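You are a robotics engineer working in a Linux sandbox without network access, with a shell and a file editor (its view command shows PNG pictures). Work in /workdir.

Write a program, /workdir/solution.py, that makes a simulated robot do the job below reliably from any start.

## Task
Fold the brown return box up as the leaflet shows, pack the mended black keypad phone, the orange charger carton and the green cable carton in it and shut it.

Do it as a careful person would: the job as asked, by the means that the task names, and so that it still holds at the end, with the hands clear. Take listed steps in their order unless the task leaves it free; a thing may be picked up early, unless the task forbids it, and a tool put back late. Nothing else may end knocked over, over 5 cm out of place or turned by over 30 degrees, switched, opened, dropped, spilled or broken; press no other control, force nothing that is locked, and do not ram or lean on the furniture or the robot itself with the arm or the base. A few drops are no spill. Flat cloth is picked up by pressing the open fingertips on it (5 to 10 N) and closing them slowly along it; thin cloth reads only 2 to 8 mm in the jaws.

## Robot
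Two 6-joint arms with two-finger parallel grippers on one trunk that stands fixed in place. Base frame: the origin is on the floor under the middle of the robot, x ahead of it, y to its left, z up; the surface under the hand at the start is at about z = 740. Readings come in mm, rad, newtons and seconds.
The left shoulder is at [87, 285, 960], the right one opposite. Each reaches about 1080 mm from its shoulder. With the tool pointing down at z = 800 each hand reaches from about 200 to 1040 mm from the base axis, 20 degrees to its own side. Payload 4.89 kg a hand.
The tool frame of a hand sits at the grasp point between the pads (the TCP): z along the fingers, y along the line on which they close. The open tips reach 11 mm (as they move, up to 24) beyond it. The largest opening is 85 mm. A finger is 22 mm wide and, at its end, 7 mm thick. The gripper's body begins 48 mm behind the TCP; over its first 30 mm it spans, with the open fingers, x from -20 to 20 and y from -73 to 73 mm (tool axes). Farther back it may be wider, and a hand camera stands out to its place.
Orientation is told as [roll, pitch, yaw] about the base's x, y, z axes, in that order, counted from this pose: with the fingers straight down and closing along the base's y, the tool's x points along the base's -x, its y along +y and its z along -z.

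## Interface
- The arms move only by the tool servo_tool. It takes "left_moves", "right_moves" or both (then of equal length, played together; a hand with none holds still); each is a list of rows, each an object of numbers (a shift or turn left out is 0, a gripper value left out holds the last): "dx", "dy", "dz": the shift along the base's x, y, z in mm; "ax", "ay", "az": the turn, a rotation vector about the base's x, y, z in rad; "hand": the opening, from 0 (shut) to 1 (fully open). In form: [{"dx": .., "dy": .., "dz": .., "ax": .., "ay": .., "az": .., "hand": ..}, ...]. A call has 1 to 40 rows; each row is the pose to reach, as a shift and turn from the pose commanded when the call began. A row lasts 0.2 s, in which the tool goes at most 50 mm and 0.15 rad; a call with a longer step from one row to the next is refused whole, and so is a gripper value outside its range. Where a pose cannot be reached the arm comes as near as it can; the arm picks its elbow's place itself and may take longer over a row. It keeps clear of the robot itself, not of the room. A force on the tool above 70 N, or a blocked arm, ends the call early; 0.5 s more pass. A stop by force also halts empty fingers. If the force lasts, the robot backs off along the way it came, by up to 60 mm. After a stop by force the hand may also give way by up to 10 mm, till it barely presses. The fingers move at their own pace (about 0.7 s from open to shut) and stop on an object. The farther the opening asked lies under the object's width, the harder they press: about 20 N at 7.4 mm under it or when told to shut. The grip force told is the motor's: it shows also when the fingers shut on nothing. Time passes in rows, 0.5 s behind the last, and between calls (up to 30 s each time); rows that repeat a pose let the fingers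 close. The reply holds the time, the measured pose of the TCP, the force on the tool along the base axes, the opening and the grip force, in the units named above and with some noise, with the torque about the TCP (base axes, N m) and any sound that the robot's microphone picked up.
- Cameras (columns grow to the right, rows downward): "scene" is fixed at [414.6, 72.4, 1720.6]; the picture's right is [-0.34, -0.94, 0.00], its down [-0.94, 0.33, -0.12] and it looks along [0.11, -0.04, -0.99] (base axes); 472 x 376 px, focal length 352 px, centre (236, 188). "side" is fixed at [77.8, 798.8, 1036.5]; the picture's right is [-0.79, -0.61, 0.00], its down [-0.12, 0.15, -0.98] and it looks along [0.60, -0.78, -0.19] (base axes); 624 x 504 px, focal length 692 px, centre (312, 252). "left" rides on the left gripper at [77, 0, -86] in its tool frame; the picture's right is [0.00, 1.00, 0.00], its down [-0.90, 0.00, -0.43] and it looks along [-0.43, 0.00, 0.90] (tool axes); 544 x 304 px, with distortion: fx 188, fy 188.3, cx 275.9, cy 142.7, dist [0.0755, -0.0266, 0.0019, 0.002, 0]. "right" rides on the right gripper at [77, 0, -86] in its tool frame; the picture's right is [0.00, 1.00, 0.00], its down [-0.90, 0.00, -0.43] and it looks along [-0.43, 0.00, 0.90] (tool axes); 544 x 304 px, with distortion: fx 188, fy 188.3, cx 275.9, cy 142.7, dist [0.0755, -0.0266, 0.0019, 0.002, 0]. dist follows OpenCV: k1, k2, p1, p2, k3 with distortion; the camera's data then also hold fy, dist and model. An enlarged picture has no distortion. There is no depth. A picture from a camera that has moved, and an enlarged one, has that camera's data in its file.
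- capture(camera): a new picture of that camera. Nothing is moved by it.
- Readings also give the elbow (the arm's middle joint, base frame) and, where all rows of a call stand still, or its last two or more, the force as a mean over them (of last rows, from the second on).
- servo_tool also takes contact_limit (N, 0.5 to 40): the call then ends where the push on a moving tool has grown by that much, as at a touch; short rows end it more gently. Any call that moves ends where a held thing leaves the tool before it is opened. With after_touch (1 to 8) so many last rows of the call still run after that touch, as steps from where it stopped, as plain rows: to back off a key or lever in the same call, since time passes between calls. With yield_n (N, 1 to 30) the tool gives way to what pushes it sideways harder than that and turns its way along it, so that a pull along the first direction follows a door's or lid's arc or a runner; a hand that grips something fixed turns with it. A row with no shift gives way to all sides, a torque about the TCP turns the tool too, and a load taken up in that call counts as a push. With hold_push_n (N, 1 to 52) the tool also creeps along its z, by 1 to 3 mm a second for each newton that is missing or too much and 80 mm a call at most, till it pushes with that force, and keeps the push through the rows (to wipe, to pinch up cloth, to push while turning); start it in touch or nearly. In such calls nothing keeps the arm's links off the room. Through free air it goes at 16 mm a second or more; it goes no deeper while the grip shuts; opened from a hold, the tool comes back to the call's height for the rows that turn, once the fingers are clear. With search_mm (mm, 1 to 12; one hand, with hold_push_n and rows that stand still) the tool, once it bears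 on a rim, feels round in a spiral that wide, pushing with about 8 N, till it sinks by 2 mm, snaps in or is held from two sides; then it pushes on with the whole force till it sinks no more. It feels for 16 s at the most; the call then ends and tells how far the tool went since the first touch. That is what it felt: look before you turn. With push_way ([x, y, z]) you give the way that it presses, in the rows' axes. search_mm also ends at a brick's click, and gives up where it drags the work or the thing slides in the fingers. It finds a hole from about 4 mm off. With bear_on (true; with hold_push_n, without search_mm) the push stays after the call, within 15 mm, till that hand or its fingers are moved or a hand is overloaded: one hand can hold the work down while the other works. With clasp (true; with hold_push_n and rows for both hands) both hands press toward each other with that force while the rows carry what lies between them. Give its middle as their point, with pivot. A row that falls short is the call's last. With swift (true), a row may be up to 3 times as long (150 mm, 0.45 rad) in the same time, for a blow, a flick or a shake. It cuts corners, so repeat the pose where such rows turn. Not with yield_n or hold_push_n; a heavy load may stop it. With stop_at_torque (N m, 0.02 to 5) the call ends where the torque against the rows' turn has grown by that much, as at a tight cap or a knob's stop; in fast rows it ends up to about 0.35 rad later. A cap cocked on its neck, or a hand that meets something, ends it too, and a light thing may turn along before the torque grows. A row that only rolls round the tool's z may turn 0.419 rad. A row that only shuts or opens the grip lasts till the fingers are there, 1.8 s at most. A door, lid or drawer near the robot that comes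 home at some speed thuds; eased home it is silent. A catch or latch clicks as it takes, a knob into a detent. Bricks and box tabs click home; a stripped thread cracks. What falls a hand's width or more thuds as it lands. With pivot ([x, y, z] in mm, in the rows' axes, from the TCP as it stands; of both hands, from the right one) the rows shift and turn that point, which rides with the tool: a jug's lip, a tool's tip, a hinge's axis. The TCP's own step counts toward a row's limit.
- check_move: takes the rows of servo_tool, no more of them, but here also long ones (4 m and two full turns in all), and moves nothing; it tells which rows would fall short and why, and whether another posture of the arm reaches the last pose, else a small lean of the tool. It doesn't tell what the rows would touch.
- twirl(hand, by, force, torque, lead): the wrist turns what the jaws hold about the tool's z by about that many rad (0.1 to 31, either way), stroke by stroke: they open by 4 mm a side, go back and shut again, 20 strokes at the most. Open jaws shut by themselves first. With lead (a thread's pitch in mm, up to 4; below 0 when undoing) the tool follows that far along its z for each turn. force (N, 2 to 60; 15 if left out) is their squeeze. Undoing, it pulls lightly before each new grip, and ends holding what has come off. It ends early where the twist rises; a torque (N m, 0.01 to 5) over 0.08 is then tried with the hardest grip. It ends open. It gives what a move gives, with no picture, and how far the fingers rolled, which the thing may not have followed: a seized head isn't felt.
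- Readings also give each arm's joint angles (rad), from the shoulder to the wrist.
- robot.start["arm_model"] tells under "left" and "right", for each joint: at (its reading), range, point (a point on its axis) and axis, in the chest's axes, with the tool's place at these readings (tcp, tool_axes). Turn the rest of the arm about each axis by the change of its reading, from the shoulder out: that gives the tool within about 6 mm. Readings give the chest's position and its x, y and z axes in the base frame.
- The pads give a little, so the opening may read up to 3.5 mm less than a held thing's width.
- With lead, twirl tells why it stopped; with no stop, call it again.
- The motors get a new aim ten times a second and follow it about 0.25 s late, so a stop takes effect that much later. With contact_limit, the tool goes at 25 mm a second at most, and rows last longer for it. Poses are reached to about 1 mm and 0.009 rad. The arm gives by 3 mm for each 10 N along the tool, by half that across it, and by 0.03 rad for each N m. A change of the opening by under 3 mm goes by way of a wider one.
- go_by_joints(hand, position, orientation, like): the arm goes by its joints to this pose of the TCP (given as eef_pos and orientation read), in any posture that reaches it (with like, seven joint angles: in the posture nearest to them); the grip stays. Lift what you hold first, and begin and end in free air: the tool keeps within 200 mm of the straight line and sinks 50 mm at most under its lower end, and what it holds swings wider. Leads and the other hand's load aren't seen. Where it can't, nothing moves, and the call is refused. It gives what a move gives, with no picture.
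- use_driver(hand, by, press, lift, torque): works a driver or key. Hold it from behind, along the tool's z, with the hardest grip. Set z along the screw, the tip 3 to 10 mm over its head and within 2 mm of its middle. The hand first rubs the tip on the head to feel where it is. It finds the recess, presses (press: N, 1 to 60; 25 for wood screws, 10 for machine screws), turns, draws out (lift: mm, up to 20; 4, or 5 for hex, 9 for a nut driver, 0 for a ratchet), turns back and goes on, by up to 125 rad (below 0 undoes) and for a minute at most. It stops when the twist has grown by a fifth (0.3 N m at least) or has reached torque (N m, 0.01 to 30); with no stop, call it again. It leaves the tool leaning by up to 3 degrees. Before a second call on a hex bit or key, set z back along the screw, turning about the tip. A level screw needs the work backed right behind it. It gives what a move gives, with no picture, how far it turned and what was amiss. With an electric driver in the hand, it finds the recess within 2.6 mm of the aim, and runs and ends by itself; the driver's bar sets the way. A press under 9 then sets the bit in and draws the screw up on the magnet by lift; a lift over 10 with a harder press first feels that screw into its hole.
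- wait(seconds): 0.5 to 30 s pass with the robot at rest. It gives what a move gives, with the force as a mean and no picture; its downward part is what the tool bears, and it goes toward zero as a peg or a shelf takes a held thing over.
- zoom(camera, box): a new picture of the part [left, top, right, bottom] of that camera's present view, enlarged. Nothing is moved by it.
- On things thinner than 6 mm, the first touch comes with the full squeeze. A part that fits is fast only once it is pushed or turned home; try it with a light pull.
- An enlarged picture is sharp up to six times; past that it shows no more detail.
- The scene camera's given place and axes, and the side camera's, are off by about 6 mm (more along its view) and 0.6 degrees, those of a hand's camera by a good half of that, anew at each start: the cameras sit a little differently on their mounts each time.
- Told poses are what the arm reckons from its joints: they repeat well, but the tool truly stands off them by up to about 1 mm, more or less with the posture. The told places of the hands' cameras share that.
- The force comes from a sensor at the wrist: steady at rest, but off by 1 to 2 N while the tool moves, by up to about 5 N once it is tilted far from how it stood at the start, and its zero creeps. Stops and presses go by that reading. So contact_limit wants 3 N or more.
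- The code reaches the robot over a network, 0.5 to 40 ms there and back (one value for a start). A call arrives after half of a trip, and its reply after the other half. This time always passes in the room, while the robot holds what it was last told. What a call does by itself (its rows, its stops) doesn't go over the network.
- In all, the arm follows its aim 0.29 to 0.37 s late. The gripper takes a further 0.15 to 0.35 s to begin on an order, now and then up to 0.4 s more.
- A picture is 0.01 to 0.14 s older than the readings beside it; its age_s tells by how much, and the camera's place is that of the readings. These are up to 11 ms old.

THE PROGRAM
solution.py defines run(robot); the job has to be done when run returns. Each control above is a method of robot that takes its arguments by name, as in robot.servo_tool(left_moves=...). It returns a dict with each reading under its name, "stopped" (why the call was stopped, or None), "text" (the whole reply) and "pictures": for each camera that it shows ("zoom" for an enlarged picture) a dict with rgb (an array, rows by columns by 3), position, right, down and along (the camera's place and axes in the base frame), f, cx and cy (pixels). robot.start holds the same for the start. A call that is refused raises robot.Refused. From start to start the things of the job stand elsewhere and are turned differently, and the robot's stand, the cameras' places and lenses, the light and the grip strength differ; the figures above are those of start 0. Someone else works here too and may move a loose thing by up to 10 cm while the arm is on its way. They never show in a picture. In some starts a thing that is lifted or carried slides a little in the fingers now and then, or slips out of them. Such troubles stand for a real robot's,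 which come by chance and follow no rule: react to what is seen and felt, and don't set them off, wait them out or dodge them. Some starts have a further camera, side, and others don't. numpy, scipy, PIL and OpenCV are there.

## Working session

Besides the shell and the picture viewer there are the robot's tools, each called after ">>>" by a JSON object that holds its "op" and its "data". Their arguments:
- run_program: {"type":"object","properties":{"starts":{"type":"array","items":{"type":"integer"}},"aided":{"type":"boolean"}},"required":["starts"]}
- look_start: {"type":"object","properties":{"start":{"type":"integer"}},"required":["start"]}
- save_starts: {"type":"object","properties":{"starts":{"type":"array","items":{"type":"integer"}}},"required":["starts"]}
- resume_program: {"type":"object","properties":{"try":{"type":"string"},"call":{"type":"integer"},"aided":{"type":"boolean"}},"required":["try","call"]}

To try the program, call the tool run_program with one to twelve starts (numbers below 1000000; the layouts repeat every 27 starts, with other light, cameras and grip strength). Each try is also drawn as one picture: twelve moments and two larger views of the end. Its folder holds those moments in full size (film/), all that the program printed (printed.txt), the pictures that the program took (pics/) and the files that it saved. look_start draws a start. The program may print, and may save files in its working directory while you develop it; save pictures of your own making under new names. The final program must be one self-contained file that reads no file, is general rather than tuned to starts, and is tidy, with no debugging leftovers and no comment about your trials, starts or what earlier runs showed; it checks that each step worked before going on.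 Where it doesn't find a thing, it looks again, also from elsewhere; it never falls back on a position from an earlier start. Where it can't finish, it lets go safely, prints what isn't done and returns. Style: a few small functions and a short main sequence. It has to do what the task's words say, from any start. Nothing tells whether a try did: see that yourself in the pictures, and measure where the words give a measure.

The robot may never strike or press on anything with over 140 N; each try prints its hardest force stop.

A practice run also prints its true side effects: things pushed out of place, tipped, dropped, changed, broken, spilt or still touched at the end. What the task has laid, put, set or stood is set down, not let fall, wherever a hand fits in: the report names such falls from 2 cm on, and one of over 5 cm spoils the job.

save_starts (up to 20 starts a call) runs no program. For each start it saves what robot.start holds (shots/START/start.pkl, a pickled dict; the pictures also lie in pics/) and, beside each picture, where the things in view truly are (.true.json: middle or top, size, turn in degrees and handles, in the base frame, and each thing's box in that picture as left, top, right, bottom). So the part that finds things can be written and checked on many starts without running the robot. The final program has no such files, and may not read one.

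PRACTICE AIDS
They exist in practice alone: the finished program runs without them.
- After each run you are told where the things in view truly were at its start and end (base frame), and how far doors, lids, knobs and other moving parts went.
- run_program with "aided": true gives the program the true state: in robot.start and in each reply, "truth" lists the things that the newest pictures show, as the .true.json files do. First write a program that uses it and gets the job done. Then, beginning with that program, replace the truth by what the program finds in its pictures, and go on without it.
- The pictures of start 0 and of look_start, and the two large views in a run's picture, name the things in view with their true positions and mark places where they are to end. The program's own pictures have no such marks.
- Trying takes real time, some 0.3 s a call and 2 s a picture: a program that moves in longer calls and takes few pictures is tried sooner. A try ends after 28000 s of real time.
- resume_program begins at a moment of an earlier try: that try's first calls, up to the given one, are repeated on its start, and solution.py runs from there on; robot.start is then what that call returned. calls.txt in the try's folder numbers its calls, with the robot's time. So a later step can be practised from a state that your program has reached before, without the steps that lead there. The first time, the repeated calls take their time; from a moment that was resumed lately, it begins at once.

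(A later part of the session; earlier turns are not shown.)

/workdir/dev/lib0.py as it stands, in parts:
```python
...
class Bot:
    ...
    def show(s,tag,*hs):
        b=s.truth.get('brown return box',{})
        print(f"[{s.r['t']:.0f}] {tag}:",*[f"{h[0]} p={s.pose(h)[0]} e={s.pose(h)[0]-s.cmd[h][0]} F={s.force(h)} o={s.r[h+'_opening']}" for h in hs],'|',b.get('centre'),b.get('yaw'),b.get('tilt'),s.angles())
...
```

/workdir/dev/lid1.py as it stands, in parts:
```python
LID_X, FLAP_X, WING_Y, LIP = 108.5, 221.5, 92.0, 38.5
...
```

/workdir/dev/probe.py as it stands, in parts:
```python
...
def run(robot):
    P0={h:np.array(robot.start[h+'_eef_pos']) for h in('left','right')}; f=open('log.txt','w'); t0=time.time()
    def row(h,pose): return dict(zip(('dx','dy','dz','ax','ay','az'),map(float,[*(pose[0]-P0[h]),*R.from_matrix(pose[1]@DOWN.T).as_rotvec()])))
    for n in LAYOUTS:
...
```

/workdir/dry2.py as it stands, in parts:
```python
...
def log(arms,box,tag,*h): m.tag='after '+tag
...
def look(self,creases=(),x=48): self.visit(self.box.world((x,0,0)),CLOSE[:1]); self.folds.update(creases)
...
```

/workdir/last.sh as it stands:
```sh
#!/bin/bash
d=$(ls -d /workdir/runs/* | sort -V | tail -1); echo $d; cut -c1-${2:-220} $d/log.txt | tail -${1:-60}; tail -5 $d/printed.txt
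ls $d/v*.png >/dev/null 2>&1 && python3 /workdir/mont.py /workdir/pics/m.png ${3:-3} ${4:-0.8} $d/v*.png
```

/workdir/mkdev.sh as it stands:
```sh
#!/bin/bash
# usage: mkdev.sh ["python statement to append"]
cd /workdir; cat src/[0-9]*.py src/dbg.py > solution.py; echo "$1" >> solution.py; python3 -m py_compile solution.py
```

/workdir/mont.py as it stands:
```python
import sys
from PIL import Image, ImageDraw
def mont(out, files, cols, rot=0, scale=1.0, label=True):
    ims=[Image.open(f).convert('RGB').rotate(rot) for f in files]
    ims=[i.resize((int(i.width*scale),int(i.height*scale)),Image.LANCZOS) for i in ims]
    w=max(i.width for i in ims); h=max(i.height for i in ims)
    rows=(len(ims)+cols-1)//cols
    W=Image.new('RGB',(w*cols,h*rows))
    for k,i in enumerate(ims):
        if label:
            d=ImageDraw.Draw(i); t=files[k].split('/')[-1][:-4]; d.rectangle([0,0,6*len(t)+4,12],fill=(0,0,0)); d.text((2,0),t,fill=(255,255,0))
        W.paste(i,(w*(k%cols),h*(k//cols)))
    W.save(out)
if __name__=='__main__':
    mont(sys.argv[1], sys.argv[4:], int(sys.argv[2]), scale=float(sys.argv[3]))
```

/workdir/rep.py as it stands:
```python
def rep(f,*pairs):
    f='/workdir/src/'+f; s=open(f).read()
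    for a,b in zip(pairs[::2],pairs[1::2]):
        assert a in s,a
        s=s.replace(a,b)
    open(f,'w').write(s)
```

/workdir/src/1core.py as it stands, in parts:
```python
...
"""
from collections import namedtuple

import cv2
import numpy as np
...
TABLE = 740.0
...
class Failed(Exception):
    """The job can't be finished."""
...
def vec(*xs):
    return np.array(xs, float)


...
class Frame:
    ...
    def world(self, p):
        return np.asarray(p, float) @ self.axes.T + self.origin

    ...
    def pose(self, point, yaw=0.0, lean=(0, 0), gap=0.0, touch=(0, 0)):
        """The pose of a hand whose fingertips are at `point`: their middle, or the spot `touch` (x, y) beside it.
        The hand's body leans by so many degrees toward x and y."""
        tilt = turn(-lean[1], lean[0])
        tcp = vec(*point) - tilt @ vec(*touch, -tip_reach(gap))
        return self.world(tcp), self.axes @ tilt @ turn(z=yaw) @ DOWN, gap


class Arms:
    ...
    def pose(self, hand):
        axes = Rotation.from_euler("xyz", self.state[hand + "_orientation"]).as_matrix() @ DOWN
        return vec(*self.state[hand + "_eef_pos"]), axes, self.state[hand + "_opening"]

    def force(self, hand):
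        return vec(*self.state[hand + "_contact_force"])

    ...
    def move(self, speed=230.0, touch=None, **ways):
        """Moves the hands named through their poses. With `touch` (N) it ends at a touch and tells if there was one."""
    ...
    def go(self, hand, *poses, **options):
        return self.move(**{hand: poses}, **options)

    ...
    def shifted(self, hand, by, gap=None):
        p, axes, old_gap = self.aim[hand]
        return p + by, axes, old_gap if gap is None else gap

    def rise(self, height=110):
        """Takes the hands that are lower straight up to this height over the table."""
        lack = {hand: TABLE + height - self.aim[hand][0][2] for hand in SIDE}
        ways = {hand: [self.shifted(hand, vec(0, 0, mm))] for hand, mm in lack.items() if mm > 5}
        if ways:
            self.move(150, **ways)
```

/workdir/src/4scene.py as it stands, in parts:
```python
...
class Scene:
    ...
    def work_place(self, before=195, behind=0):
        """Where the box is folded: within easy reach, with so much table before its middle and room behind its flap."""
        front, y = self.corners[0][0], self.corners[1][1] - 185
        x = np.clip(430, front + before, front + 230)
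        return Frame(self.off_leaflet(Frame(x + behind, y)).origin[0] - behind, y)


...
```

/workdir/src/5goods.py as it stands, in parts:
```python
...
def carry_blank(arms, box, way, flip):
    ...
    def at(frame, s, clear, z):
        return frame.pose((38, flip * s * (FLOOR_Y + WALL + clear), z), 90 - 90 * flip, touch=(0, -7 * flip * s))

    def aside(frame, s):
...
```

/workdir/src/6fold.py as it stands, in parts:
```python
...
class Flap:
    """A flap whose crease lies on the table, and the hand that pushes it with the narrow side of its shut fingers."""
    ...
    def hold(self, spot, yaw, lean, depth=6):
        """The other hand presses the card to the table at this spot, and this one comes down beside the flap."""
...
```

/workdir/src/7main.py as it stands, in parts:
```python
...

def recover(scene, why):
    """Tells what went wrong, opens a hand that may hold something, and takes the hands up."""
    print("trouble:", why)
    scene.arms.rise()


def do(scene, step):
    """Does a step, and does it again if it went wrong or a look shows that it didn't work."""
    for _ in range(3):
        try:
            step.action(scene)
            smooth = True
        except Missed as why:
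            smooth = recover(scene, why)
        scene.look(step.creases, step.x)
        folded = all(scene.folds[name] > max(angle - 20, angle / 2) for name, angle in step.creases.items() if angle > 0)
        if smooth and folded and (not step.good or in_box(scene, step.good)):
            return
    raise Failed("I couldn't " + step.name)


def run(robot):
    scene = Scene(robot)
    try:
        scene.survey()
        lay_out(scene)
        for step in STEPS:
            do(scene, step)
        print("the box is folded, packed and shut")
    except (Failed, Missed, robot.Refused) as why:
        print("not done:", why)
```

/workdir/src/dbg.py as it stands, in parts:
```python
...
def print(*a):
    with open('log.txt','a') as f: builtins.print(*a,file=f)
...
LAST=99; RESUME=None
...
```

```bash
cd /workdir && python3 - <<'E'
from rep import rep
rep('5goods.py','''        return frame.pose((38, flip * s * (FLOOR_Y + WALL + clear), z), 90 - 90 * flip, touch=(0, -7 * flip * s))
''','''        point = (38, flip * s * (FLOOR_Y + WALL + clear), z)
        lean = np.clip((335 - frame.world(point)[0]) / 5, 0, 10) * frame.axes[0, :2]  # keeps a near arm off the trunk
        return frame.pose(point, 90 - 90 * flip, lean, touch=(0, -7 * flip * s))
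''')
rep('4scene.py','self.corners[1][1] - 185','min(self.corners[1][1] - 185, 220)')
E
for n in 0 10 14 15 19 20 23 16 25; do (python3 dry2.py $n 2>&1 | grep -v "table\|carry" | cut -c1-150 | sed "s/^/$n/") & if (( n % 2 == 1 )); then wait; fi; done; wait
(sed 's/\*(pose\[0\]-P0\[h\])/*(pose[0]-P0[h]+(SH,12,0))/' dev/probe.py; echo "LAYOUTS=[0,10,14,15,19,20,23,16,25]; SH=-12") > solution.py
```

```text
0  park charger carton [733.  21.] -> [738.   9.] 0.0
0  time 43 416 calls 246 worst gap 14 after front down
14  park charger carton [372. -48.] -> [372. -72.] 0.0
14  time 46 420 calls 247 worst gap 14 after front down
10  time 49 423 calls 245 worst gap 14 after front down
15  time 26 399 calls 236 worst gap 14 after front down
19  time 27 393 calls 236 worst gap 14 after front down
20  park phone [430.  82.] -> [423. -27.] 0.0
20  park cable carton [549. -10.] -> [558. -57.] 135.0
20  time 80 447 calls 262 worst gap 14 after front down
23  park cable carton [709.  47.] -> [639.  -9.] 45.0
23  9 t= 21.7                        r  n= 1 gap= 353 low=  33 lim=0.58 j=[(2, 0.58), (1, 0.99)] err=0 ex=1 [720.  81. 747.] THING
23  time 65 433 calls 253 worst gap 14 after front down
25  park phone [332. -65.] -> [327. -93.] 0.0
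25  park cable carton [653. -10.] -> [ 546. -108.] 45.0
25  time 59 427 calls 254 worst gap 14 after front down
16  time 29 398 calls 236 worst gap 14 after front down
```

>>> {"op": "run_program", "data": {"starts": [0], "aided": true}}

```text
start 0: the program ran to its end; ended at 2 s after 125 calls; force stops 0; side effects: none; picture: runs/042_start0/film.png
truly, at the start (base frame, mm): brown return box middle [541.0, 148.0, 741.0], turned -54.0 degrees; mended black keypad phone middle [458.0, -68.0, 748.0], turned -104.0 degrees; brown return box inside top [542.0, 149.0, 743.0], turned -54.0 degrees; orange charger carton middle [733.0, 21.0, 752.0], turned 122.0 degrees; green cable carton middle [641.0, -94.0, 749.0], turned 99.0 degrees; brown return box left lid wing middle [611.0, 335.0, 741.0], turned to 0.0 degrees (shut 90.0, open 0.0); brown return box lid flap middle [735.0, 291.0, 741.0], turned to 0.0 degrees (shut 90.0, open 0.0); brown return box lid middle [674.0, 246.0, 741.0], turned to -0.0 degrees (shut 90.0, open 0.0); brown return box left back ear middle [538.0, 295.0, 741.0], turned to 0.0 degrees (shut 90.0, open 0.0); brown return box back wall middle [609.0, 198.0, 741.0], turned to -0.0 degrees (shut 90.0, open 0.0); green bench cloth middle [674.0, -326.0, 765.0], its own corners [[594.0, -311.0, 755.0], [591.0, -386.0, 745.0], [638.0, -369.0, 767.0], [699.0, -216.0, 741.0]], 22% lying open; brown return box right lid wing middle [741.0, 160.0, 741.0], turned to 0.0 degrees (shut 90.0, open 0.0); brown return box left side middle [469.0, 244.0, 741.0], turned to 0.0 degrees (shut 90.0, open 0.0); teal port panel middle [657.0, 687.0, 760.0], turned -90.0 degrees; brown return box right front ear middle [542.0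, -1.0, 741.0], turned to -0.0 degrees (shut 90.0, open 0.0); brown return box right side middle [612.0, 51.0, 741.0], turned to 0.0 degrees (shut 90.0, open 0.0)
truly, at the end (base frame, mm): brown return box middle [541.0, 148.0, 741.0], turned -54.0 degrees; mended black keypad phone middle [458.0, -68.0, 748.0], turned -104.0 degrees; brown return box inside top [542.0, 149.0, 743.0], turned -54.0 degrees; orange charger carton middle [733.0, 21.0, 752.0], turned 122.0 degrees; green cable carton middle [641.0, -94.0, 749.0], turned 99.0 degrees; brown return box left lid wing middle [611.0, 335.0, 741.0], turned to 0.0 degrees (shut 90.0, open 0.0); brown return box lid flap middle [735.0, 291.0, 741.0], turned to 0.0 degrees (shut 90.0, open 0.0); brown return box lid middle [674.0, 246.0, 741.0], turned to -0.0 degrees (shut 90.0, open 0.0); brown return box left back ear middle [538.0, 295.0, 741.0], turned to 0.0 degrees (shut 90.0, open 0.0); brown return box back wall middle [609.0, 198.0, 741.0], turned to -0.0 degrees (shut 90.0, open 0.0); green bench cloth middle [674.0, -326.0, 765.0], its own corners [[594.0, -311.0, 755.0], [591.0, -386.0, 745.0], [638.0, -369.0, 767.0], [699.0, -216.0, 741.0]], 22% lying open; brown return box right lid wing middle [741.0, 160.0, 741.0], turned to 0.0 degrees (shut 90.0, open 0.0); brown return box left side middle [469.0, 244.0, 741.0], turned to 0.0 degrees (shut 90.0, open 0.0); teal port panel middle [657.0, 687.0, 760.0], turned -90.0 degrees; brown return box right front ear middle [542.0, -1.0, 741.0], turned to -0.0 degrees (shut 90.0, open 0.0); brown return box right side middle [612.0, 51.0, 741.0], turned to 0.0 degrees (shut 90.0, open 0.0)
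truly, parts that move: brown return box left lid wing turns from 90 (shut) to 0 (open) degrees: 0 at the start, 0 to 0 on the way, 0 at the end; brown return box lid flap turns from 90 (shut) to 0 (open) degrees: 0 at the start, 0 to 0 on the way, 0 at the end; brown return box lid turns from 90 (shut) to 0 (open) degrees: -0 at the start, -0 to -0 on the way, -0 at the end; brown return box left back ear turns from 90 (shut) to 0 (open) degrees: 0 at the start, 0 to 0 on the way, 0 at the end; brown return box back wall turns from 90 (shut) to 0 (open) degrees: -0 at the start, -0 to -0 on the way, -0 at the end; brown return box right lid wing turns from 90 (shut) to 0 (open) degrees: 0 at the start, 0 to 0 on the way, 0 at the end; brown return box left side turns from 90 (shut) to 0 (open) degrees: 0 at the start, 0 to 0 on the way, 0 at the end; brown return box right front ear turns from 90 (shut) to 0 (open) degrees: -0 at the start, -0 to -0 on the way, -0 at the end
```

```bash
cd /workdir && ./last.sh 80 320 | grep -v " done"
```

```text
/workdir/runs/042_start0
every row is in reach
```

```bash
cd /workdir && python3 - <<'E'
from rep import rep
rep('7main.py','''def recover(scene, why):
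    """Tells what went wrong, opens a hand that may hold something, and takes the hands up."""
    print("trouble:", why)
    scene.arms.rise()


''','',
'''            smooth = recover(scene, why)
''','''            print("trouble:", why)
            smooth = False
        scene.arms.let_go()
''',
'''        print("not done:", why)
''','''        print("not done:", why)
        with suppress(Missed, robot.Refused):
            scene.arms.let_go()
''')
rep('5goods.py','''            recover(scene, why)
''','''            print("trouble:", why)
            scene.arms.let_go()
''')
rep('1core.py','from collections import namedtuple\n','from collections import namedtuple\nfrom contextlib import suppress\n',
'''            self.move(150, **ways)
''','''            self.move(150, **ways)

    def let_go(self):
        """Sets down what the right hand may still hold, and takes the hands up."""
        (p, axes, gap), opening = self.aim["right"], self.pose("right")[2]
        if opening > gap + 4:
            self.go("right", (vec(*p[:2], TABLE + 20), axes, gap), touch=4)
            self.go("right", self.shifted("right", 0, opening + 8))
        self.rise()
''')
E
cat > show.sh <<'E'
#!/bin/bash
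# usage: show.sh run-number [pattern]  - short logs of a run's starts
for d in /workdir/runs/$1_*; do echo "### $d"; grep -h "${2:-^==\|fit \|trouble\|done\|STOP\|SOUND\|^end\|in box\|own \|the box is}" $d/log.txt | cut -c1-${3:-170}; tail -3 $d/printed.txt; done
E
chmod +x show.sh; ./mkdev.sh; python3 dry2.py 3 | tail -2
```

```text
  carry 1 [570.  78.] 75.83333333333334 -> [522. 136.] 0.0
  time 64 433 calls 253 worst gap 14 after front down
```

>>> {"op": "run_program", "data": {"starts": [19,3], "aided": true}}

```text
start 19: the program ran to its end; ended at 298 s after 190 calls; force stops 0; side effects: none; picture: runs/043_start19/film.png
truly, at the start (base frame, mm): brown return box middle [334.0, 181.0, 741.0], turned -86.0 degrees; mended black keypad phone middle [463.0, -78.0, 748.0], turned -87.0 degrees; brown return box inside top [336.0, 181.0, 743.0], turned -86.0 degrees; orange charger carton middle [356.0, -49.0, 752.0], turned -34.0 degrees; green cable carton middle [575.0, -94.0, 749.0], turned 37.0 degrees; green bench cloth middle [524.0, -326.0, 765.0], its own corners [[444.0, -311.0, 755.0], [441.0, -386.0, 745.0], [488.0, -369.0, 767.0], [549.0, -216.0, 741.0]], 22% lying open; box folding leaflet middle [799.0, 136.0, 873.0], turned -90.0 degrees; brown return box lid flap middle [574.0, 200.0, 741.0], turned to 0.0 degrees (shut 90.0, open 0.0); brown return box left lid wing middle [493.0, 303.0, 741.0], turned to 0.0 degrees (shut 90.0, open 0.0); brown return box lid middle [499.0, 194.0, 741.0], turned to -0.0 degrees (shut 90.0, open 0.0); small white spray middle [468.0, -505.0, 798.0], turned -90.0 degrees; brown return box left back ear middle [409.0, 307.0, 741.0], turned to 0.0 degrees (shut 90.0, open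 0.0); brown return box back wall middle [419.0, 188.0, 741.0], turned to -0.0 degrees (shut 90.0, open 0.0); brown return box right lid wing middle [510.0, 85.0, 741.0], turned to 0.0 degrees (shut 90.0, open 0.0); caddy leaflet middle [782.0, -630.0, 873.0], turned -90.0 degrees; yellow polishing cloth middle [303.0, -322.0, 760.0], its own corners [[377.0, -271.0, 741.0], [360.0, -364.0, 743.0], [238.0, -398.0, 741.0], [324.0, -259.0, 750.0]], 24% lying open
truly, at the end (base frame, mm): brown return box middle [386.0, 214.0, 742.0], turned -87.0 degrees; mended black keypad phone middle [463.0, -78.0, 748.0], turned -87.0 degrees; brown return box inside top [388.0, 214.0, 743.0], turned -87.0 degrees; orange charger carton middle [356.0, -49.0, 752.0], turned -34.0 degrees; green cable carton middle [575.0, -94.0, 749.0], turned 37.0 degrees; brown return box left lid wing middle [549.0, 331.0, 742.0], turned to 0.1 degrees (shut 90.0, open 0.0); brown return box right lid wing middle [559.0, 112.0, 742.0], turned to 0.2 degrees (shut 90.0, open 0.0); brown return box right back ear middle [447.0, 146.0, 765.0], turned to 90.7 degrees (shut 90.0, open 0.0); brown return box left back ear middle [443.0, 287.0, 765.0], turned to 85.7 degrees (shut 90.0, open 0.0); brown return box lid middle [551.0, 221.0, 742.0], turned to 0.1 degrees (shut 90.0, open 0.0); brown return box right side middle [390.0, 117.0, 765.0], turned to 89.5 degrees (shut 90.0, open 0.0); brown return box back wall middle [471.0, 218.0, 742.0], turned to -0.1 degrees (shut 90.0, open 0.0); brown return box left side middle [382.0, 310.0, 765.0], turned to 90.1 degrees (shut 90.0, open 0.0); brown return box lid flap middle [627.0, 225.0, 742.0], turned to 0.1 degrees (shut 90.0, open 0.0);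 brown return box right front ear middle [331.0, 144.0, 765.0], turned to 89.6 degrees (shut 90.0, open 0.0); brown return box wall top middle [327.0, 211.0, 789.0], turned to 87.5 degrees (shut 90.0, open 0.0)
truly, parts that move: brown return box lid flap turns from 90 (shut) to 0 (open) degrees: 0 at the start, 0 to 1.6 on the way, 0.1 at the end; brown return box left lid wing turns from 90 (shut) to 0 (open) degrees: 0 at the start, 0 to 0.1 on the way, 0.1 at the end; brown return box lid turns from 90 (shut) to 0 (open) degrees: -0 at the start, -0.2 to 0.1 on the way, 0.1 at the end; brown return box left back ear turns from 90 (shut) to 0 (open) degrees: 0 at the start, -74.1 to 169.7 on the way, 85.7 at the end; brown return box back wall turns from 90 (shut) to 0 (open) degrees: -0 at the start, -0.1 to 0.2 on the way, -0.1 at the end; brown return box right lid wing turns from 90 (shut) to 0 (open) degrees: 0 at the start, 0 to 0.2 on the way, 0.2 at the end; brown return box left side turns from 90 (shut) to 0 (open) degrees: 0 at the start, 0 to 159.5 on the way, 90.1 at the end; brown return box right back ear turns from 90 (shut) to 0 (open) degrees: 0 at the start, -72 to 171.4 on the way, 90.7 at the end

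start 3: the program ran to its end; ended at 362 s after 219 calls; force stops 0; side effects: none; picture: runs/043_start3/film.png
truly, at the start (base frame, mm): brown return box middle [645.0, 106.0, 741.0], turned 85.0 degrees; mended black keypad phone middle [521.0, -132.0, 748.0], turned 93.0 degrees; brown return box inside top [643.0, 106.0, 743.0], turned 85.0 degrees; orange charger carton middle [641.0, -160.0, 752.0], turned 128.0 degrees; green cable carton middle [779.0, -156.0, 749.0], turned -4.0 degrees; green bench cloth middle [674.0, -426.0, 765.0], its own corners [[594.0, -411.0, 755.0], [592.0, -486.0, 745.0], [638.0, -468.0, 767.0], [699.0, -316.0, 741.0]], 22% lying open; brown return box right back ear middle [570.0, 233.0, 741.0], turned to 0.0 degrees (shut 90.0, open 0.0); brown return box right side middle [655.0, 226.0, 741.0], turned to 0.0 degrees (shut 90.0, open 0.0); yellow polishing cloth middle [453.0, -422.0, 760.0], its own corners [[528.0, -371.0, 741.0], [510.0, -463.0, 743.0], [388.0, -497.0, 741.0], [475.0, -359.0, 750.0]], 24% lying open; brown return box right lid wing middle [487.0, 229.0, 741.0], turned to 0.0 degrees (shut 90.0, open 0.0); brown return box right front ear middle [742.0, 219.0, 741.0], turned to -0.0 degrees (shut 90.0, open 0.0); brown return box back wall middle [560.0, 113.0, 741.0], turned to -0.0 degrees (shut 90.0, open 0.0); small white spray middle [618.0, -605.0, 798.0], turned -90.0 degrees; brown return box lid middle [480.0, 120.0, 741.0], turned to -0.0 degrees (shut 90.0, open 0.0); brown return box front wall middle [730.0, 99.0, 741.0], turned to -0.0 degrees (shut 90.0, open 0.0); brown return box wall top middle [757.0, 97.0, 741.0], turned to -0.0 degrees (shut 90.0, open 0.0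)
truly, at the end (base frame, mm): brown return box middle [454.0, 131.0, 742.0], turned -87.0 degrees; mended black keypad phone middle [511.0, -150.0, 748.0], turned 90.0 degrees; brown return box inside top [455.0, 131.0, 743.0], turned -87.0 degrees; orange charger carton middle [641.0, -160.0, 752.0], turned 128.0 degrees; green cable carton middle [779.0, -156.0, 749.0], turned -4.0 degrees; brown return box left lid wing middle [616.0, 248.0, 742.0], turned to 0.1 degrees (shut 90.0, open 0.0); brown return box right back ear middle [517.0, 64.0, 765.0], turned to 87.1 degrees (shut 90.0, open 0.0); brown return box right lid wing middle [627.0, 30.0, 742.0], turned to 0.3 degrees (shut 90.0, open 0.0); brown return box left back ear middle [511.0, 204.0, 765.0], turned to 84.8 degrees (shut 90.0, open 0.0); brown return box lid middle [619.0, 139.0, 742.0], turned to 0.1 degrees (shut 90.0, open 0.0); brown return box right side middle [459.0, 35.0, 765.0], turned to 90.0 degrees (shut 90.0, open 0.0); brown return box back wall middle [539.0, 135.0, 742.0], turned to -0.1 degrees (shut 90.0, open 0.0); brown return box left side middle [449.0, 227.0, 765.0], turned to 90.2 degrees (shut 90.0, open 0.0); brown return box lid flap middle [694.0, 143.0, 742.0], turned to 0.1 degrees (shut 90.0, open 0.0); brown return box right front ear middle [399.0, 61.0, 765.0], turned to 89.6 degrees (shut 90.0, open 0.0); brown return box wall top middle [395.0, 128.0, 789.0], turned to 87.7 degrees (shut 90.0, open 0.0)
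truly, parts that move: brown return box right back ear turns from 90 (shut) to 0 (open) degrees: 0 at the start, -71.2 to 172 on the way, 87.1 at the end; brown return box right side turns from 90 (shut) to 0 (open) degrees: 0 at the start, 0 to 158.6 on the way, 90 at the end; brown return box right lid wing turns from 90 (shut) to 0 (open) degrees: 0 at the start, 0 to 0.3 on the way, 0.3 at the end; brown return box right front ear turns from 90 (shut) to 0 (open) degrees: -0 at the start, -71.2 to 165.9 on the way, 89.6 at the end; brown return box back wall turns from 90 (shut) to 0 (open) degrees: -0 at the start, -0.1 to 0.2 on the way, -0.1 at the end; brown return box lid turns from 90 (shut) to 0 (open) degrees: -0 at the start, -0.2 to 0.2 on the way, 0.1 at the end; brown return box front wall turns from 90 (shut) to 0 (open) degrees: -0 at the start, -0 to 90.6 on the way, 89.4 at the end; brown return box wall top turns from 90 (shut) to 0 (open) degrees: -0 at the start, -0 to 98.4 on the way, 87.7 at the end
```

```bash
cd /workdir && ./show.sh 043
```

```text
### /workdir/runs/043_start19
   fit 0.98 [336. 183.] 4.0 err [2.1 1.9] 0.0 tilt 0 
   fit 0.98 [334.6 181.5] 4.5 err [0.7 0.5] 0.5 tilt 0 
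   phone [463.1 -77.3] 3 own 0.46 thing 0.73 share 0.74 err [0.1 0.7] 0
   charger carton [357.1 -48.7] 57 own 0.30 thing 0.97 share 0.73 err [1.1 0.3] 1
   cable carton [575.6 -94.8] -52 own 0.29 thing 0.90 share 0.71 err [ 0.6 -0.8] 1
   fit 0.71 [362.3 173.6] -0.6 err [-46.2 -46.9] -0.6 tilt 0 
   fit 0.98 [409.5 220.3] 0.0 err [0.5 0.3] 0.0 tilt 0 
== 0 fold the right side  call 31 t 37 real 73
   fit 0.98 [410.  220.9] 0.1 err [ 0.  -0.1] 0.1 tilt 0 RS=90(90) RBE=-36(-38) RFE=-36(-38)
== 1 fold the left side  call 49 t 66 real 135
   fit 0.98 [410.8 220.7] 0.0 err [ 0.8 -0.3] 0.0 tilt 0 LS=90(90) LBE=-39(-39) LFE=-39(-39)
== 2 fold the left ears  call 67 t 95 real 204
   fit 0.98 [415.4 220.4] -2.9 err [0.4 0.5] 0.1 tilt 0 LS=93(91) LBE=90(86) LFE=87(83)
== 3 fold the right ears  call 84 t 130 real 290
   fit 0.98 [420.2 222.1] -0.0 err [0.2 0.1] -0.0 tilt 0 RS=93(91) RBE=90(91) RFE=84(84)
== 4 fold the front wall  call 101 t 163 real 368
   SOUND heard: click, click
   fit 0.98 [416.  224.1] -6.9 err [-0.   0.1] 0.1 tilt 0 FW=90(89) WT=90(89) IW=90(90)
== 5 set the tray straight  call 140 t 221 real 496
   fit 0.98 [390.1 220.1] -0.1 err [0.1 0.1] -0.1 tilt 0 
== 6 lift the lid's flap  call 151 t 236 real 513
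   fit 0.98 [388.5 218.3] 0.9 err [0.5 0.3] -0.1 tilt 0 FL=3(0)
   fit 0.98 [387.4 216.3] 1.7 err [0.5 0.3] -0.3 tilt 0 FL=3(0)
   fit 0.98 [386.3 214.5] 2.5 err [0.4 0.5] -0.5 tilt 0 FL=3(0)
not done: I couldn't lift the lid's flap
end: calls 190 t 298.3 real 616
### /workdir/runs/043_start3
   fit 0.99 [645. 105.] 176.0 err [-0.1  1. ] 1.0 tilt 0 
   fit 0.99 [644.3 105.9] 175.2 err [0.7 0.2] 0.2 tilt 0 
   phone [ 521.3 -131.6] 4 own 0.37 thing 0.59 share 0.75 err [0.3 0.4] 1
   charger carton [ 639.5 -161.2] 38 own 0.20 thing 0.90 share 0.72 err [-1.5 -1.2] 0
   cable carton [ 779.1 -156.5] -95 own 0.23 thing 0.82 share 0.93 err [ 0.1 -0.5] -1
   phone [ 520.6 -132.1] 3 own 0.48 thing 0.88 share 0.79 err [-0.4 -0.1] 0
   fit 0.34 [632.5  92.4] 170.4 err [ -7.8 -17. ] 41.4 tilt 0 
   fit 0.96 [621.6  76.8] 128.3 err [0.1 0.4] -0.7 tilt 0 
   fit 0.37 [611.3  43.5] 124.5 err [-51.2 -13.7] 48.5 tilt 0 
   fit 0.97 [570.6  77.5] 75.8 err [-0.6  0.2] -0.2 tilt 0 
   fit 0.35 [595.   78.4] 74.6 err [ -8.3 -69.7] 49.6 tilt 0 
   fit 0.98 [530.  104.7] 25.3 err [-0.1 -0.2] 0.3 tilt 0 
   fit 0.38 [533.6  88.3] 26.8 err [-12.4 -50.5] 26.8 tilt 0 
   fit 0.98 [521.8 138.7] -0.3 err [-0.2 -0.3] -0.3 tilt 0 
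== 0 fold the right side  call 75 t 121 real 234
   fit 0.98 [522.3 138.9] -0.2 err [ 0.3 -0.1] -0.2 tilt 0 RS=90(90) RBE=-36(-37) RFE=-36(-37)
== 1 fold the left side  call 93 t 149 real 305
   fit 0.98 [523.  138.5] -0.2 err [ 0.  -0.5] -0.2 tilt 0 LS=90(90) LBE=-39(-38) LFE=-39(-38)
== 2 fold the left ears  call 111 t 178 real 378
   fit 0.98 [528.  137.5] -2.9 err [ 0.  -0.5] 0.1 tilt 0 LS=93(91) LBE=87(85) LFE=84(83)
== 3 fold the right ears  call 128 t 210 real 451
   fit 0.98 [532.9 139.1] 0.0 err [-0.1  0.1] 0.0 tilt 0 RS=93(91) RBE=87(87) RFE=90(85)
== 4 fold the front wall  call 145 t 243 real 522
   SOUND heard: click, click
   fit 0.97 [531.5 139.3] -3.3 err [ 0.6 -0.7] -0.3 tilt 0 FW=90(89) WT=90(88) IW=90(91)
== 5 set the tray straight  call 169 t 285 real 608
   fit 0.57 [496.8 138.5] -0.2 err [38.8 -0.4] -0.2 tilt 0 
   fit 0.97 [457.6 138.5] -0.0 err [-0.4 -0.5] -0.0 tilt 0 
== 6 lift the lid's flap  call 180 t 301 real 627
   fit 0.97 [456.  136.4] 0.7 err [-1.   0.5] -0.3 tilt 0 FL=6(0)
   fit 0.97 [454.4 133.4] 1.9 err [-0.6 -0.6] -0.1 tilt 0 FL=6(0)
   fit 0.97 [453.2 130.8] 2.8 err [-0.8 -0.2] -0.2 tilt 0 FL=3(0)
not done: I couldn't lift the lid's flap
end: calls 219 t 361.8 real 730
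```

```bash
cd /workdir; for n in 19 3; do sed -n '/== 4/,$p' runs/043_start$n/log.txt | cut -c1-200 | sed 's/LS=9. RS=9. //; s/[LR][FB]E=[0-9]* //g'; done; grep -n "^#14[0-9]\|^#15[0-9]" runs/038_start24/log.txt | cut -c1-200
```

```text
== 4 fold the front wall  call 101 t 163 real 368
#103 t169 hold: l e=[ 0.1 -0.6 13.9] F=[-7.9 -4.5 44.8] g=0.0/18N | [-0.2 -0.1] 0 0 RBE=91
#107 t173 edge low=-0.6 reach=-2.4 push=8.6: r e=[-2.1 -0.4  0.6] F=[-8.4 -0.2  0.7] g=0.0/18N | [-0.2 -0.1] 0 0 RBE=91
#108 t175 curled: r e=[-1.3  0.   1.2] F=[-6.1 -1.7  3.4] g=0.0/18N | [ 0.8 -0.1] 0 0 FW=1 WT=45 IW=19
#110 t182 front up: r e=[-0.6  0.1  1.4] F=[-2.8  1.3  3.7] g=0.0/22N l e=[ 1.5 -0.2 13.8] F=[-4.9 -1.5 43.8] g=0.0/17N | [ 0.8 -0.1] 0 0 LS=86 RS=88 FW=91 WT=48 IW=16
#111 t185 front down: r e=[ 1.3 -0.1  3.2] F=[1.1 1.2 4.6] g=0.0/22N l e=[ 1.5 -0.2 13.8] F=[-4.4 -1.7 43.9] g=0.0/18N | [ 0.8 -0.1] 0 0 FW=91 WT=98 IW=33
#113 t188 in -56: r e=[9.8 0.4 2.4] F=[25.5  2.8 -1.5] g=0.0/18N | [-3.2  0.9] -2 0 FW=89 WT=95 IW=65
#114 t189 in -60: r e=[8.6 0.3 3.5] F=[21.6  3.6  1.4] g=0.0/18N | [-4.2  0.9] -2 0 FW=88 WT=82 IW=83
#115 t190 in -64: r e=[9.8 0.4 3.7] F=[24.5  3.2  2.5] g=0.0/18N | [-4.2  0.9] -2 0 FW=89 WT=76 IW=93
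#116 t191 in -68: r e=[10.1  0.6  3.8] F=[24.7  4.4  2. ] g=0.0/18N | [-4.2  0.9] -2 0 FW=89 WT=70 IW=105
#117 t192 in -72: r e=[11.5  1.   3.4] F=[30.2  3.9  0.7] g=0.0/18N | [-5.2 -0.1] -3 0 FW=90 WT=70 IW=109
#118 t194 eased: r e=[ 0.2 -0.1  0.5] F=[ 0.5  1.1 -0.8] g=0.0/23N l e=[-3.  -0.9 13.7] F=[-14.9  -3.   47.3] g=0.0/18N | [-4.2  0.9] -3 0 FW=90 WT=70 IW=109
#119 t195 in -56: r e=[-0.6  0.2  0.4] F=[ 0.6  0.2 -0.5] g=0.0/22N | [-4.2  0.9] -3 0 FW=90 WT=70 IW=109
#120 t196 in -60: r e=[ 1.  -0.2  0.2] F=[4.2 0.2 0.1] g=0.0/23N | [-4.2  0.9] -3 0 FW=90 WT=70 IW=109
#121 t197 in -64: r e=[ 4.8 -0.2  0.6] F=[14.9  2.6 -1.1] g=0.0/18N | [-4.2  0.9] -3 0 FW=90 WT=70 IW=109
#122 t198 in -68: r e=[ 8.5 -0.2  0.6] F=[24.   1.9 -1. ] g=0.0/18N | [-4.2  0.9] -3 0 FW=90 WT=70 IW=109
#123 t199 in -72: r e=[10.4  0.3  0.6] F=[29.   4.4 -0.2] g=0.0/18N | [-5.2 -0.1] -4 0 FW=90 WT=70 IW=109
#124 t199 in -76: r e=[11.1  1.2  1. ] F=[31.4  5.8 -0.6] g=0.0/18N | [-8.2 -0.1] -5 0 FW=90 WT=70 IW=110
#125 t202 eased: r e=[-0.1 -0.6  0.4] F=[ 0.6  0.7 -0.4] g=0.0/22N l e=[-3.7 -1.4 13.4] F=[-16.7  -5.2  47.2] g=0.0/19N | [-6.2 -0.1] -5 0 FW=90 WT=79 IW=100
#126 t203 in -56: r e=[ 0.2 -0.2  0.3] F=[ 1.2  0.6 -0.5] g=0.0/22N | [-6.2  0.9] -5 0 FW=90 WT=79 IW=100
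#127 t204 in -60: r e=[-0.2  0.1  0.9] F=[ 0.5  0.4 -0.4] g=0.0/23N | [-6.2  0.9] -5 0 FW=90 WT=79 IW=100
#128 t205 in -64: r e=[ 1.1 -0.5  0.4] F=[ 3.6  0.6 -2.1] g=0.0/23N | [-5.2  0.9] -5 0 FW=90 WT=79 IW=101
#129 t206 in -68: r e=[ 4.8 -0.5  0.7] F=[14.6  1.8 -0.7] g=0.0/18N | [-5.2  0.9] -5 0 FW=90 WT=79 IW=101
#130 t206 in -72: r e=[ 8.5 -0.2  0.7] F=[23.3  0.8 -0.7] g=0.0/18N | [-5.2  0.9] -5 0 FW=90 WT=79 IW=101
#131 t207 in -76: r e=[10.7  0.4  0.7] F=[28.7  3.6 -0.3] g=0.0/18N | [-7.2  0.9] -6 0 FW=90 WT=79 IW=101
#132 t208 in -80: r e=[11.6  1.3  1.2] F=[31.5  6.7 -0.4] g=0.0/18N | [-9.2  0.9] -7 0 FW=90 WT=79 IW=101
#133 t211 eased: r e=[0.2 0.1 0.3] F=[ 0.3  0.9 -0.1] g=0.0/22N l e=[-3.8 -1.2 13.3] F=[-16.7  -4.7  46. ] g=0.4/20N | [-7.2  0.9] -7 0 FW=90 WT=80 IW=99
   SOUND heard: click, click
#135 t215 top: r e=[ 1.1 -0.4 10.6] F=[-0.3 -3.2 20.9] g=0.0/23N l e=[-2.8 -0.9 13.5] F=[-14.3  -3.4  45.3] g=0.4/20N | [-6.2  0.9] -7 0 FW=90 WT=88 IW=91
   fit 0.98 [416.  224.1] -6.9 err [-0.   0.1] 0.1 tilt 0 FW=90(89) WT=90(89) IW=90(90)
== 5 set the tray straight  call 140 t 221 real 496
#144 t229 pinched: r e=[ 0.1 -0.2  0.3] F=[ 0.7  0.8 -0.4] g=9.6/28N | [1. 0.] -0 0 FW=90 WT=89 IW=92
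   fit 0.98 [390.1 220.1] -0.1 err [0.1 0.1] -0.1 tilt 0 
== 6 lift the lid's flap  call 151 t 236 real 513
#153 t243 hold: r e=[-0.4  1.1 11.1] F=[-4.8 -3.1 21.4] g=0.0/18N | [-0.1 -0.1] 0 0 IW=92
#157 t248 edge low=-0.6 reach=-4.0 push=8.8: l e=[3.1 0.3 1.5] F=[8.7 2.3 0. ] g=0.0/18N | [-1.1 -0.1] 0 0 IW=92 FL=1
#158 t251 lifted: l e=[-0.1  0.1  0.3] F=[-0.2 -0.4  0.2] g=0.0/14N | [-2.1 -2.1] 1 0 IW=92
   fit 0.98 [388.5 218.3] 0.9 err [0.5 0.3] -0.1 tilt 0 FL=3(0)
#166 t264 hold: r e=[ 0.5  0.6 10.9] F=[-4.6 -3.2 22.4] g=0.0/18N | [-0.5 -0.3] 0 0 IW=92
#170 t268 edge low=-0.7 reach=-4.0 push=10.1: l e=[3.5 0.6 1.1] F=[ 9.8  0.2 -0.3] g=0.0/18N | [-0.5 -1.3] 0 0 IW=92
#171 t272 lifted: l e=[ 0.  -0.4  0.4] F=[-0.5 -0.3 -0.4] g=0.0/23N | [-1.5 -2.3] 1 0 IW=92
   fit 0.98 [387.4 216.3] 1.7 err [0.5 0.3] -0.3 tilt 0 FL=3(0)
#179 t284 hold: r e=[ 0.7  0.1 10.9] F=[-4.6 -3.4 22.4] g=0.0/18N | [-0.5 -0.3] 0 0 IW=92
#183 t288 edge low=-0.4 reach=-4.0 push=9.5: l e=[2.9 0.6 1.3] F=[ 9.2 -0.1  0.7] g=0.0/18N | [-0.5 -1.3] 0 0 IW=92 FL=2
#184 t291 lifted: l e=[ 0.1 -0.   0.7] F=[ 0.2 -0.6  0.1] g=0.0/22N | [-1.5 -2.3] 1 0 IW=92
   fit 0.98 [386.3 214.5] 2.5 err [0.4 0.5] -0.5 tilt 0 FL=3(0)
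not done: I couldn't lift the lid's flap
end: calls 190 t 298.3 real 616
== 4 fold the front wall  call 145 t 243 real 522
#147 t250 hold: l e=[ 1.1 -0.1 14.3] F=[-11.1   0.5  41.4] g=0.0/35N | [ 0.1 -0.1] -0 0 RBE=87
#151 t254 edge low=-0.3 reach=-2.4 push=4.8: r e=[-1.9  0.1  0.5] F=[-4.8  1.1  0.1] g=0.0/35N | [ 0.1 -0.1] -0 0 RBE=87
#152 t256 curled: r e=[-2.6  0.1  0.9] F=[-5.7  0.6  3.2] g=0.0/35N | [ 2.1 -0.1] -0 0 FW=2 WT=42 IW=20
#154 t263 front up: r e=[-0.2 -0.7  3. ] F=[-2.   0.2  5.3] g=0.0/36N l e=[ 3.5 -0.2 14.4] F=[-4.9  0.6 40.4] g=0.0/34N | [ 2.1 -0.1] -0 0 LS=86 RS=88 FW=91 WT=45 IW=16
#155 t266 front down: r e=[0.8 0.1 3.2] F=[ 1.2 -0.2  5.7] g=0.0/36N l e=[ 3.6 -0.2 14.4] F=[-5.1  0.7 39.7] g=0.0/35N | [ 2.1 -0.1] -0 0 FW=91 WT=98 IW=36
#157 t269 in -56: r e=[ 9.8 -0.3  2.8] F=[24.9  1.2 -1.6] g=0.0/34N | [-1.9 -0.1] -2 0 FW=89 WT=93 IW=67
#158 t270 in -60: r e=[ 8.4 -0.4  4.3] F=[22.3  2.   2.5] g=0.0/35N | [-2.9 -0.1] -2 0 FW=89 WT=80 IW=87
#159 t271 in -64: r e=[ 9.1 -0.5  4.4] F=[23.2  1.8  1.6] g=0.0/35N | [-2.9 -0.1] -2 0 FW=89 WT=73 IW=98
#160 t271 in -68: r e=[ 8.3 -0.2  4.5] F=[22.5  2.   3. ] g=0.0/35N | [-3.9 -0.1] -3 0 FW=90 WT=70 IW=110
#161 t272 in -72: r e=[10.7  0.2  4.3] F=[30.1  3.   0.9] g=0.0/35N | [-3.9 -0.1] -3 0 FW=90 WT=72 IW=109
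   SOUND heard: click, click
#162 t276 eased: r e=[-0.1  0.1  0.2] F=[-1.3 -0.3  0.6] g=0.0/35N l e=[-0.9 -1.3 14.3] F=[-15.6  -2.6  42.6] g=0.0/35N | [-2.9 -0.1] -3 0 FW=90 WT=81 IW=98
#164 t280 top: r e=[ 1.1  0.  11.2] F=[-3.3 -4.  23.5] g=0.0/35N l e=[ 0.1 -1.  14.3] F=[-13.7  -2.6  41.8] g=0.0/35N | [-1.9 -0.1] -3 0 FW=91 WT=88 IW=91
   fit 0.97 [531.5 139.3] -3.3 err [ 0.6 -0.7] -0.3 tilt 0 FW=90(89) WT=90(88) IW=90(91)
== 5 set the tray straight  call 169 t 285 real 608
#173 t293 pinched: r e=[ 1.  -0.4  1.2] F=[-0.5 -0.3 -0.7] g=9.7/45N | [ 1.5 -0.2] 0 0 FW=90 WT=89 IW=92
   fit 0.57 [496.8 138.5] -0.2 err [38.8 -0.4] -0.2 tilt 0 
   fit 0.97 [457.6 138.5] -0.0 err [-0.4 -0.5] -0.0 tilt 0 
== 6 lift the lid's flap  call 180 t 301 real 627
#182 t307 hold: r e=[ 1.   0.2 11.4] F=[-5.3 -3.5 22. ] g=0.0/34N | [0.4 0.5] 0 0 IW=91
#186 t312 edge low=-0.1 reach=-4.0 push=10.1: l e=[3.7 1.4 1.4] F=[11.   3.  -0.8] g=0.0/35N | [-0.6 -0.5] 0 0 IW=91 FL=1
#187 t315 lifted: l e=[0.5 0.3 0.5] F=[-0.3  0.1 -0.3] g=0.0/37N | [-0.6 -1.5] 1 0 IW=91
   fit 0.97 [456.  136.4] 0.7 err [-1.   0.5] -0.3 tilt 0 FL=6(0)
#195 t328 hold: r e=[ 1.3 -0.  11.2] F=[-4.1 -3.2 22. ] g=0.0/35N | [1.  0.5] 0 0 IW=91
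#199 t332 edge low=-0.1 reach=-4.0 push=10.1: l e=[3.4 1.2 1.9] F=[10.4  2.7 -0.2] g=0.0/35N | [-0.  -1.4] 0 0 IW=91 FL=2
#200 t335 lifted: l e=[-0.1  0.1  0.8] F=[ 0.8  0.4 -0.7] g=0.0/36N | [-1.  -2.4] 1 0 IW=91
   fit 0.97 [454.4 133.4] 1.9 err [-0.6 -0.6] -0.1 tilt 0 FL=6(0)
#208 t348 hold: r e=[ 0.9 -0.  11.4] F=[-6.1 -3.4 22.5] g=0.0/35N | [0.6 0.6] 0 0 IW=91
#212 t352 edge low=-0.1 reach=-4.0 push=10.4: l e=[4.  1.3 1.7] F=[11.2  1.9 -0.7] g=0.0/35N | [ 0.6 -0.4] 0 0 IW=91 FL=2
#213 t355 lifted: l e=[ 0.4 -0.1  0.5] F=[ 0.1 -0.  -0.4] g=0.0/34N | [-0.5 -2.4] 1 0 IW=91
   fit 0.97 [453.2 130.8] 2.8 err [-0.8 -0.2] -0.2 tilt 0 FL=3(0)
not done: I couldn't lift the lid's flap
end: calls 219 t 361.8 real 730
56:#143 t230 edge low=0.7 reach=-4.0 push=10.4: l e=[3.3 1.  2.4] F=[10.8  2.6 -0.3] g=0.0/31N | [ 0.2 -1.8] 1 0 LS=90 RS=90 LBE=86 RBE=87 IW=92 FL=3
57:#144 t233 lifted: l e=[ 0.  -0.5  0.5] F=[0.  0.2 0. ] g=0.0/34N | [ 0.2 -2.8] 1 0 LS=90 RS=90 LBE=86 RBE=87 IW=92 FL=4
59:#152 t246 hold: r e=[ 0.5  0.1 11.3] F=[-5.8  0.4 22.1] g=0.0/31N | [1.9 0.3] -0 0 LS=90 RS=90 LBE=86 RBE=87 IW=92 FL=4
60:#156 t250 edge low=-0.2 reach=-4.0 push=9.7: l e=[3.4 0.8 2.2] F=[ 9.7  2.3 -0.1] g=0.0/31N | [ 0.8 -1.7] 1 0 LS=90 RS=90 LBE=86 RBE=87 IW=92 FL=6
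61:#157 t253 lifted: l e=[2.5 0.9 2.4] F=[7.3 3.2 2. ] g=0.0/30N | [-0.2 -1.6] 1 0 LS=90 RS=90 LBE=86 RBE=87 IW=92 FL=55
```

```bash
cd /workdir && grep -n "flap" dev/lid1.py | head -20; cat > dev/x1.py <<'E'
RESUME=('043_start3',6); LAST=6
def xlift(scene):
    for y,hy,push,dz,depth in ((40,-30,10,0,5),(40,-30,10,-1.5,5),(25,-20,13,-1.5,9)):
        print('variant',y,hy,push,dz,depth)
        flap=Flap(scene,"left",(FLAP_X,y),(1,0),LIP); flap.hold((175,hy),90,(-10,-20),depth); arms=scene.arms
        flap.go(flap.at(LIP+8,-3),speed=20); log(arms,scene.box,'table','left')
        low=arms.pose('left')[0][2]-flap.at(0,0)[0][2]-0.3; reach=LIP-push/2.5
        flap.go(flap.at(LIP+8,low+dz)); flap.go(flap.at(reach,low+dz),speed=25); log(arms,scene.box,f'edge {low:.1f}','left')
        print('   orient',np.degrees(arms.state['left_orientation']),arms.state['left_wrist_torque'])
        for a in (0,2,5,10,15):
            flap.go(flap.arc(a,reach,low),speed=40); log(arms,scene.box,f'arc {a}','left')
            if arms.force('left')[0]<2: break
        flap.go(flap.at(LIP+10,10),flap.at(LIP+10,90)); scene.look({'flap':10},150)
    raise Failed('x')
STEPS[6]=STEPS[6]._replace(action=xlift)
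E
./mkdev.sh "$(cat dev/x1.py)"
```

```text
14:def lift_flap(arms, hand, crease, width, push, lean=20):
15:    """Lifts a flat flap by friction on its edge, far enough to stay off the table."""
23:def fold_flap(arms, hand, crease, width, most, hold):
24:    """Gets under the edge of a lifted flap and folds it over, well past the upright since it springs back."""
43:    flap = Crease(box, (FLAP_X, -40), (1, 0), 0)
44:    arms.move({'left': [box.pose((175, 30, 90), -90, (-10, 20))], 'right': [flap.at(LIP + 8, 100)]})
46:    lift_flap(arms, 'right', flap, LIP, 10, 10)
68:    lift_flap(arms, hand, wing, LIP, 7)
69:    fold_flap(arms, hand, wing, LIP, 163, 3)
82:    flap = Crease(box, (FLAP_X, -40), (1, 0), 0)
83:    arms.go('right', flap.at(LIP + 10, 90))
84:    arms.go('right', flap.at(LIP + 10, 6))
85:    fold_flap(arms, 'right', flap, LIP, 120, 0)
86:    shot(arms, 'side', 'flap', box.world((80, 0, 50)), 400)
87:    arms.move({'right': [flap.at(LIP, 140), box.pose((-10, -40, 140), 0, (0, -15))]})
```

>>> {"op": "resume_program", "data": {"try": "043_start3", "call": 180, "aided": true}}

```text
start 3: the program ran to its end; ended at 365 s after 51 calls; force stops 0; side effects: none; picture: runs/044_start3/film.png
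truly, at the start (base frame, mm): brown return box middle [645.0, 106.0, 741.0], turned 85.0 degrees; mended black keypad phone middle [521.0, -132.0, 748.0], turned 93.0 degrees; brown return box inside top [643.0, 106.0, 743.0], turned 85.0 degrees; orange charger carton middle [641.0, -160.0, 752.0], turned 128.0 degrees; green cable carton middle [779.0, -156.0, 749.0], turned -4.0 degrees; green bench cloth middle [674.0, -426.0, 765.0], its own corners [[594.0, -411.0, 755.0], [592.0, -486.0, 745.0], [638.0, -468.0, 767.0], [699.0, -316.0, 741.0]], 22% lying open; brown return box right back ear middle [570.0, 233.0, 741.0], turned to 0.0 degrees (shut 90.0, open 0.0); brown return box right side middle [655.0, 226.0, 741.0], turned to 0.0 degrees (shut 90.0, open 0.0); yellow polishing cloth middle [453.0, -422.0, 760.0], its own corners [[528.0, -371.0, 741.0], [510.0, -463.0, 743.0], [388.0, -497.0, 741.0], [475.0, -359.0, 750.0]], 24% lying open; brown return box right lid wing middle [487.0, 229.0, 741.0], turned to 0.0 degrees (shut 90.0, open 0.0); brown return box right front ear middle [742.0, 219.0, 741.0], turned to -0.0 degrees (shut 90.0, open 0.0); brown return box back wall middle [560.0, 113.0, 741.0], turned to -0.0 degrees (shut 90.0, open 0.0); small white spray middle [618.0, -605.0, 798.0], turned -90.0 degrees; brown return box lid middle [480.0, 120.0, 741.0], turned to -0.0 degrees (shut 90.0, open 0.0); brown return box front wall middle [730.0, 99.0, 741.0], turned to -0.0 degrees (shut 90.0, open 0.0); brown return box wall top middle [757.0, 97.0, 741.0], turned to -0.0 degrees (shut 90.0, open 0.0)
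truly, at the end (base frame, mm): brown return box middle [454.0, 132.0, 742.0], turned -88.0 degrees; mended black keypad phone middle [511.0, -150.0, 748.0], turned 90.0 degrees; brown return box inside top [456.0, 132.0, 743.0], turned -88.0 degrees; orange charger carton middle [641.0, -160.0, 752.0], turned 128.0 degrees; green cable carton middle [779.0, -156.0, 749.0], turned -4.0 degrees; brown return box left lid wing middle [618.0, 248.0, 742.0], turned to 0.1 degrees (shut 90.0, open 0.0); brown return box right lid wing middle [627.0, 29.0, 742.0], turned to 0.3 degrees (shut 90.0, open 0.0); brown return box right back ear middle [517.0, 64.0, 765.0], turned to 87.1 degrees (shut 90.0, open 0.0); brown return box left back ear middle [512.0, 204.0, 765.0], turned to 84.8 degrees (shut 90.0, open 0.0); brown return box lid middle [620.0, 138.0, 741.0], turned to 0.0 degrees (shut 90.0, open 0.0); brown return box right side middle [458.0, 36.0, 765.0], turned to 90.0 degrees (shut 90.0, open 0.0); brown return box back wall middle [540.0, 135.0, 742.0], turned to -0.1 degrees (shut 90.0, open 0.0); brown return box left side middle [451.0, 228.0, 765.0], turned to 90.2 degrees (shut 90.0, open 0.0); brown return box lid flap middle [695.0, 141.0, 742.0], turned to 0.2 degrees (shut 90.0, open 0.0); brown return box right front ear middle [399.0, 62.0, 765.0], turned to 89.6 degrees (shut 90.0, open 0.0); brown return box wall top middle [396.0, 130.0, 789.0], turned to 87.7 degrees (shut 90.0, open 0.0)
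truly, parts that move: brown return box right back ear turns from 90 (shut) to 0 (open) degrees: 0 at the start, -71.2 to 172 on the way, 87.1 at the end; brown return box right side turns from 90 (shut) to 0 (open) degrees: 0 at the start, 0 to 158.6 on the way, 90 at the end; brown return box right lid wing turns from 90 (shut) to 0 (open) degrees: 0 at the start, 0 to 0.3 on the way, 0.3 at the end; brown return box right front ear turns from 90 (shut) to 0 (open) degrees: -0 at the start, -71.2 to 165.9 on the way, 89.6 at the end; brown return box back wall turns from 90 (shut) to 0 (open) degrees: -0 at the start, -0.1 to 0.2 on the way, -0.1 at the end; brown return box lid turns from 90 (shut) to 0 (open) degrees: -0 at the start, -0.2 to 0.2 on the way, 0 at the end; brown return box front wall turns from 90 (shut) to 0 (open) degrees: -0 at the start, -0 to 90.6 on the way, 89.4 at the end; brown return box wall top turns from 90 (shut) to 0 (open) degrees: -0 at the start, -0 to 98.4 on the way, 87.7 at the end
```

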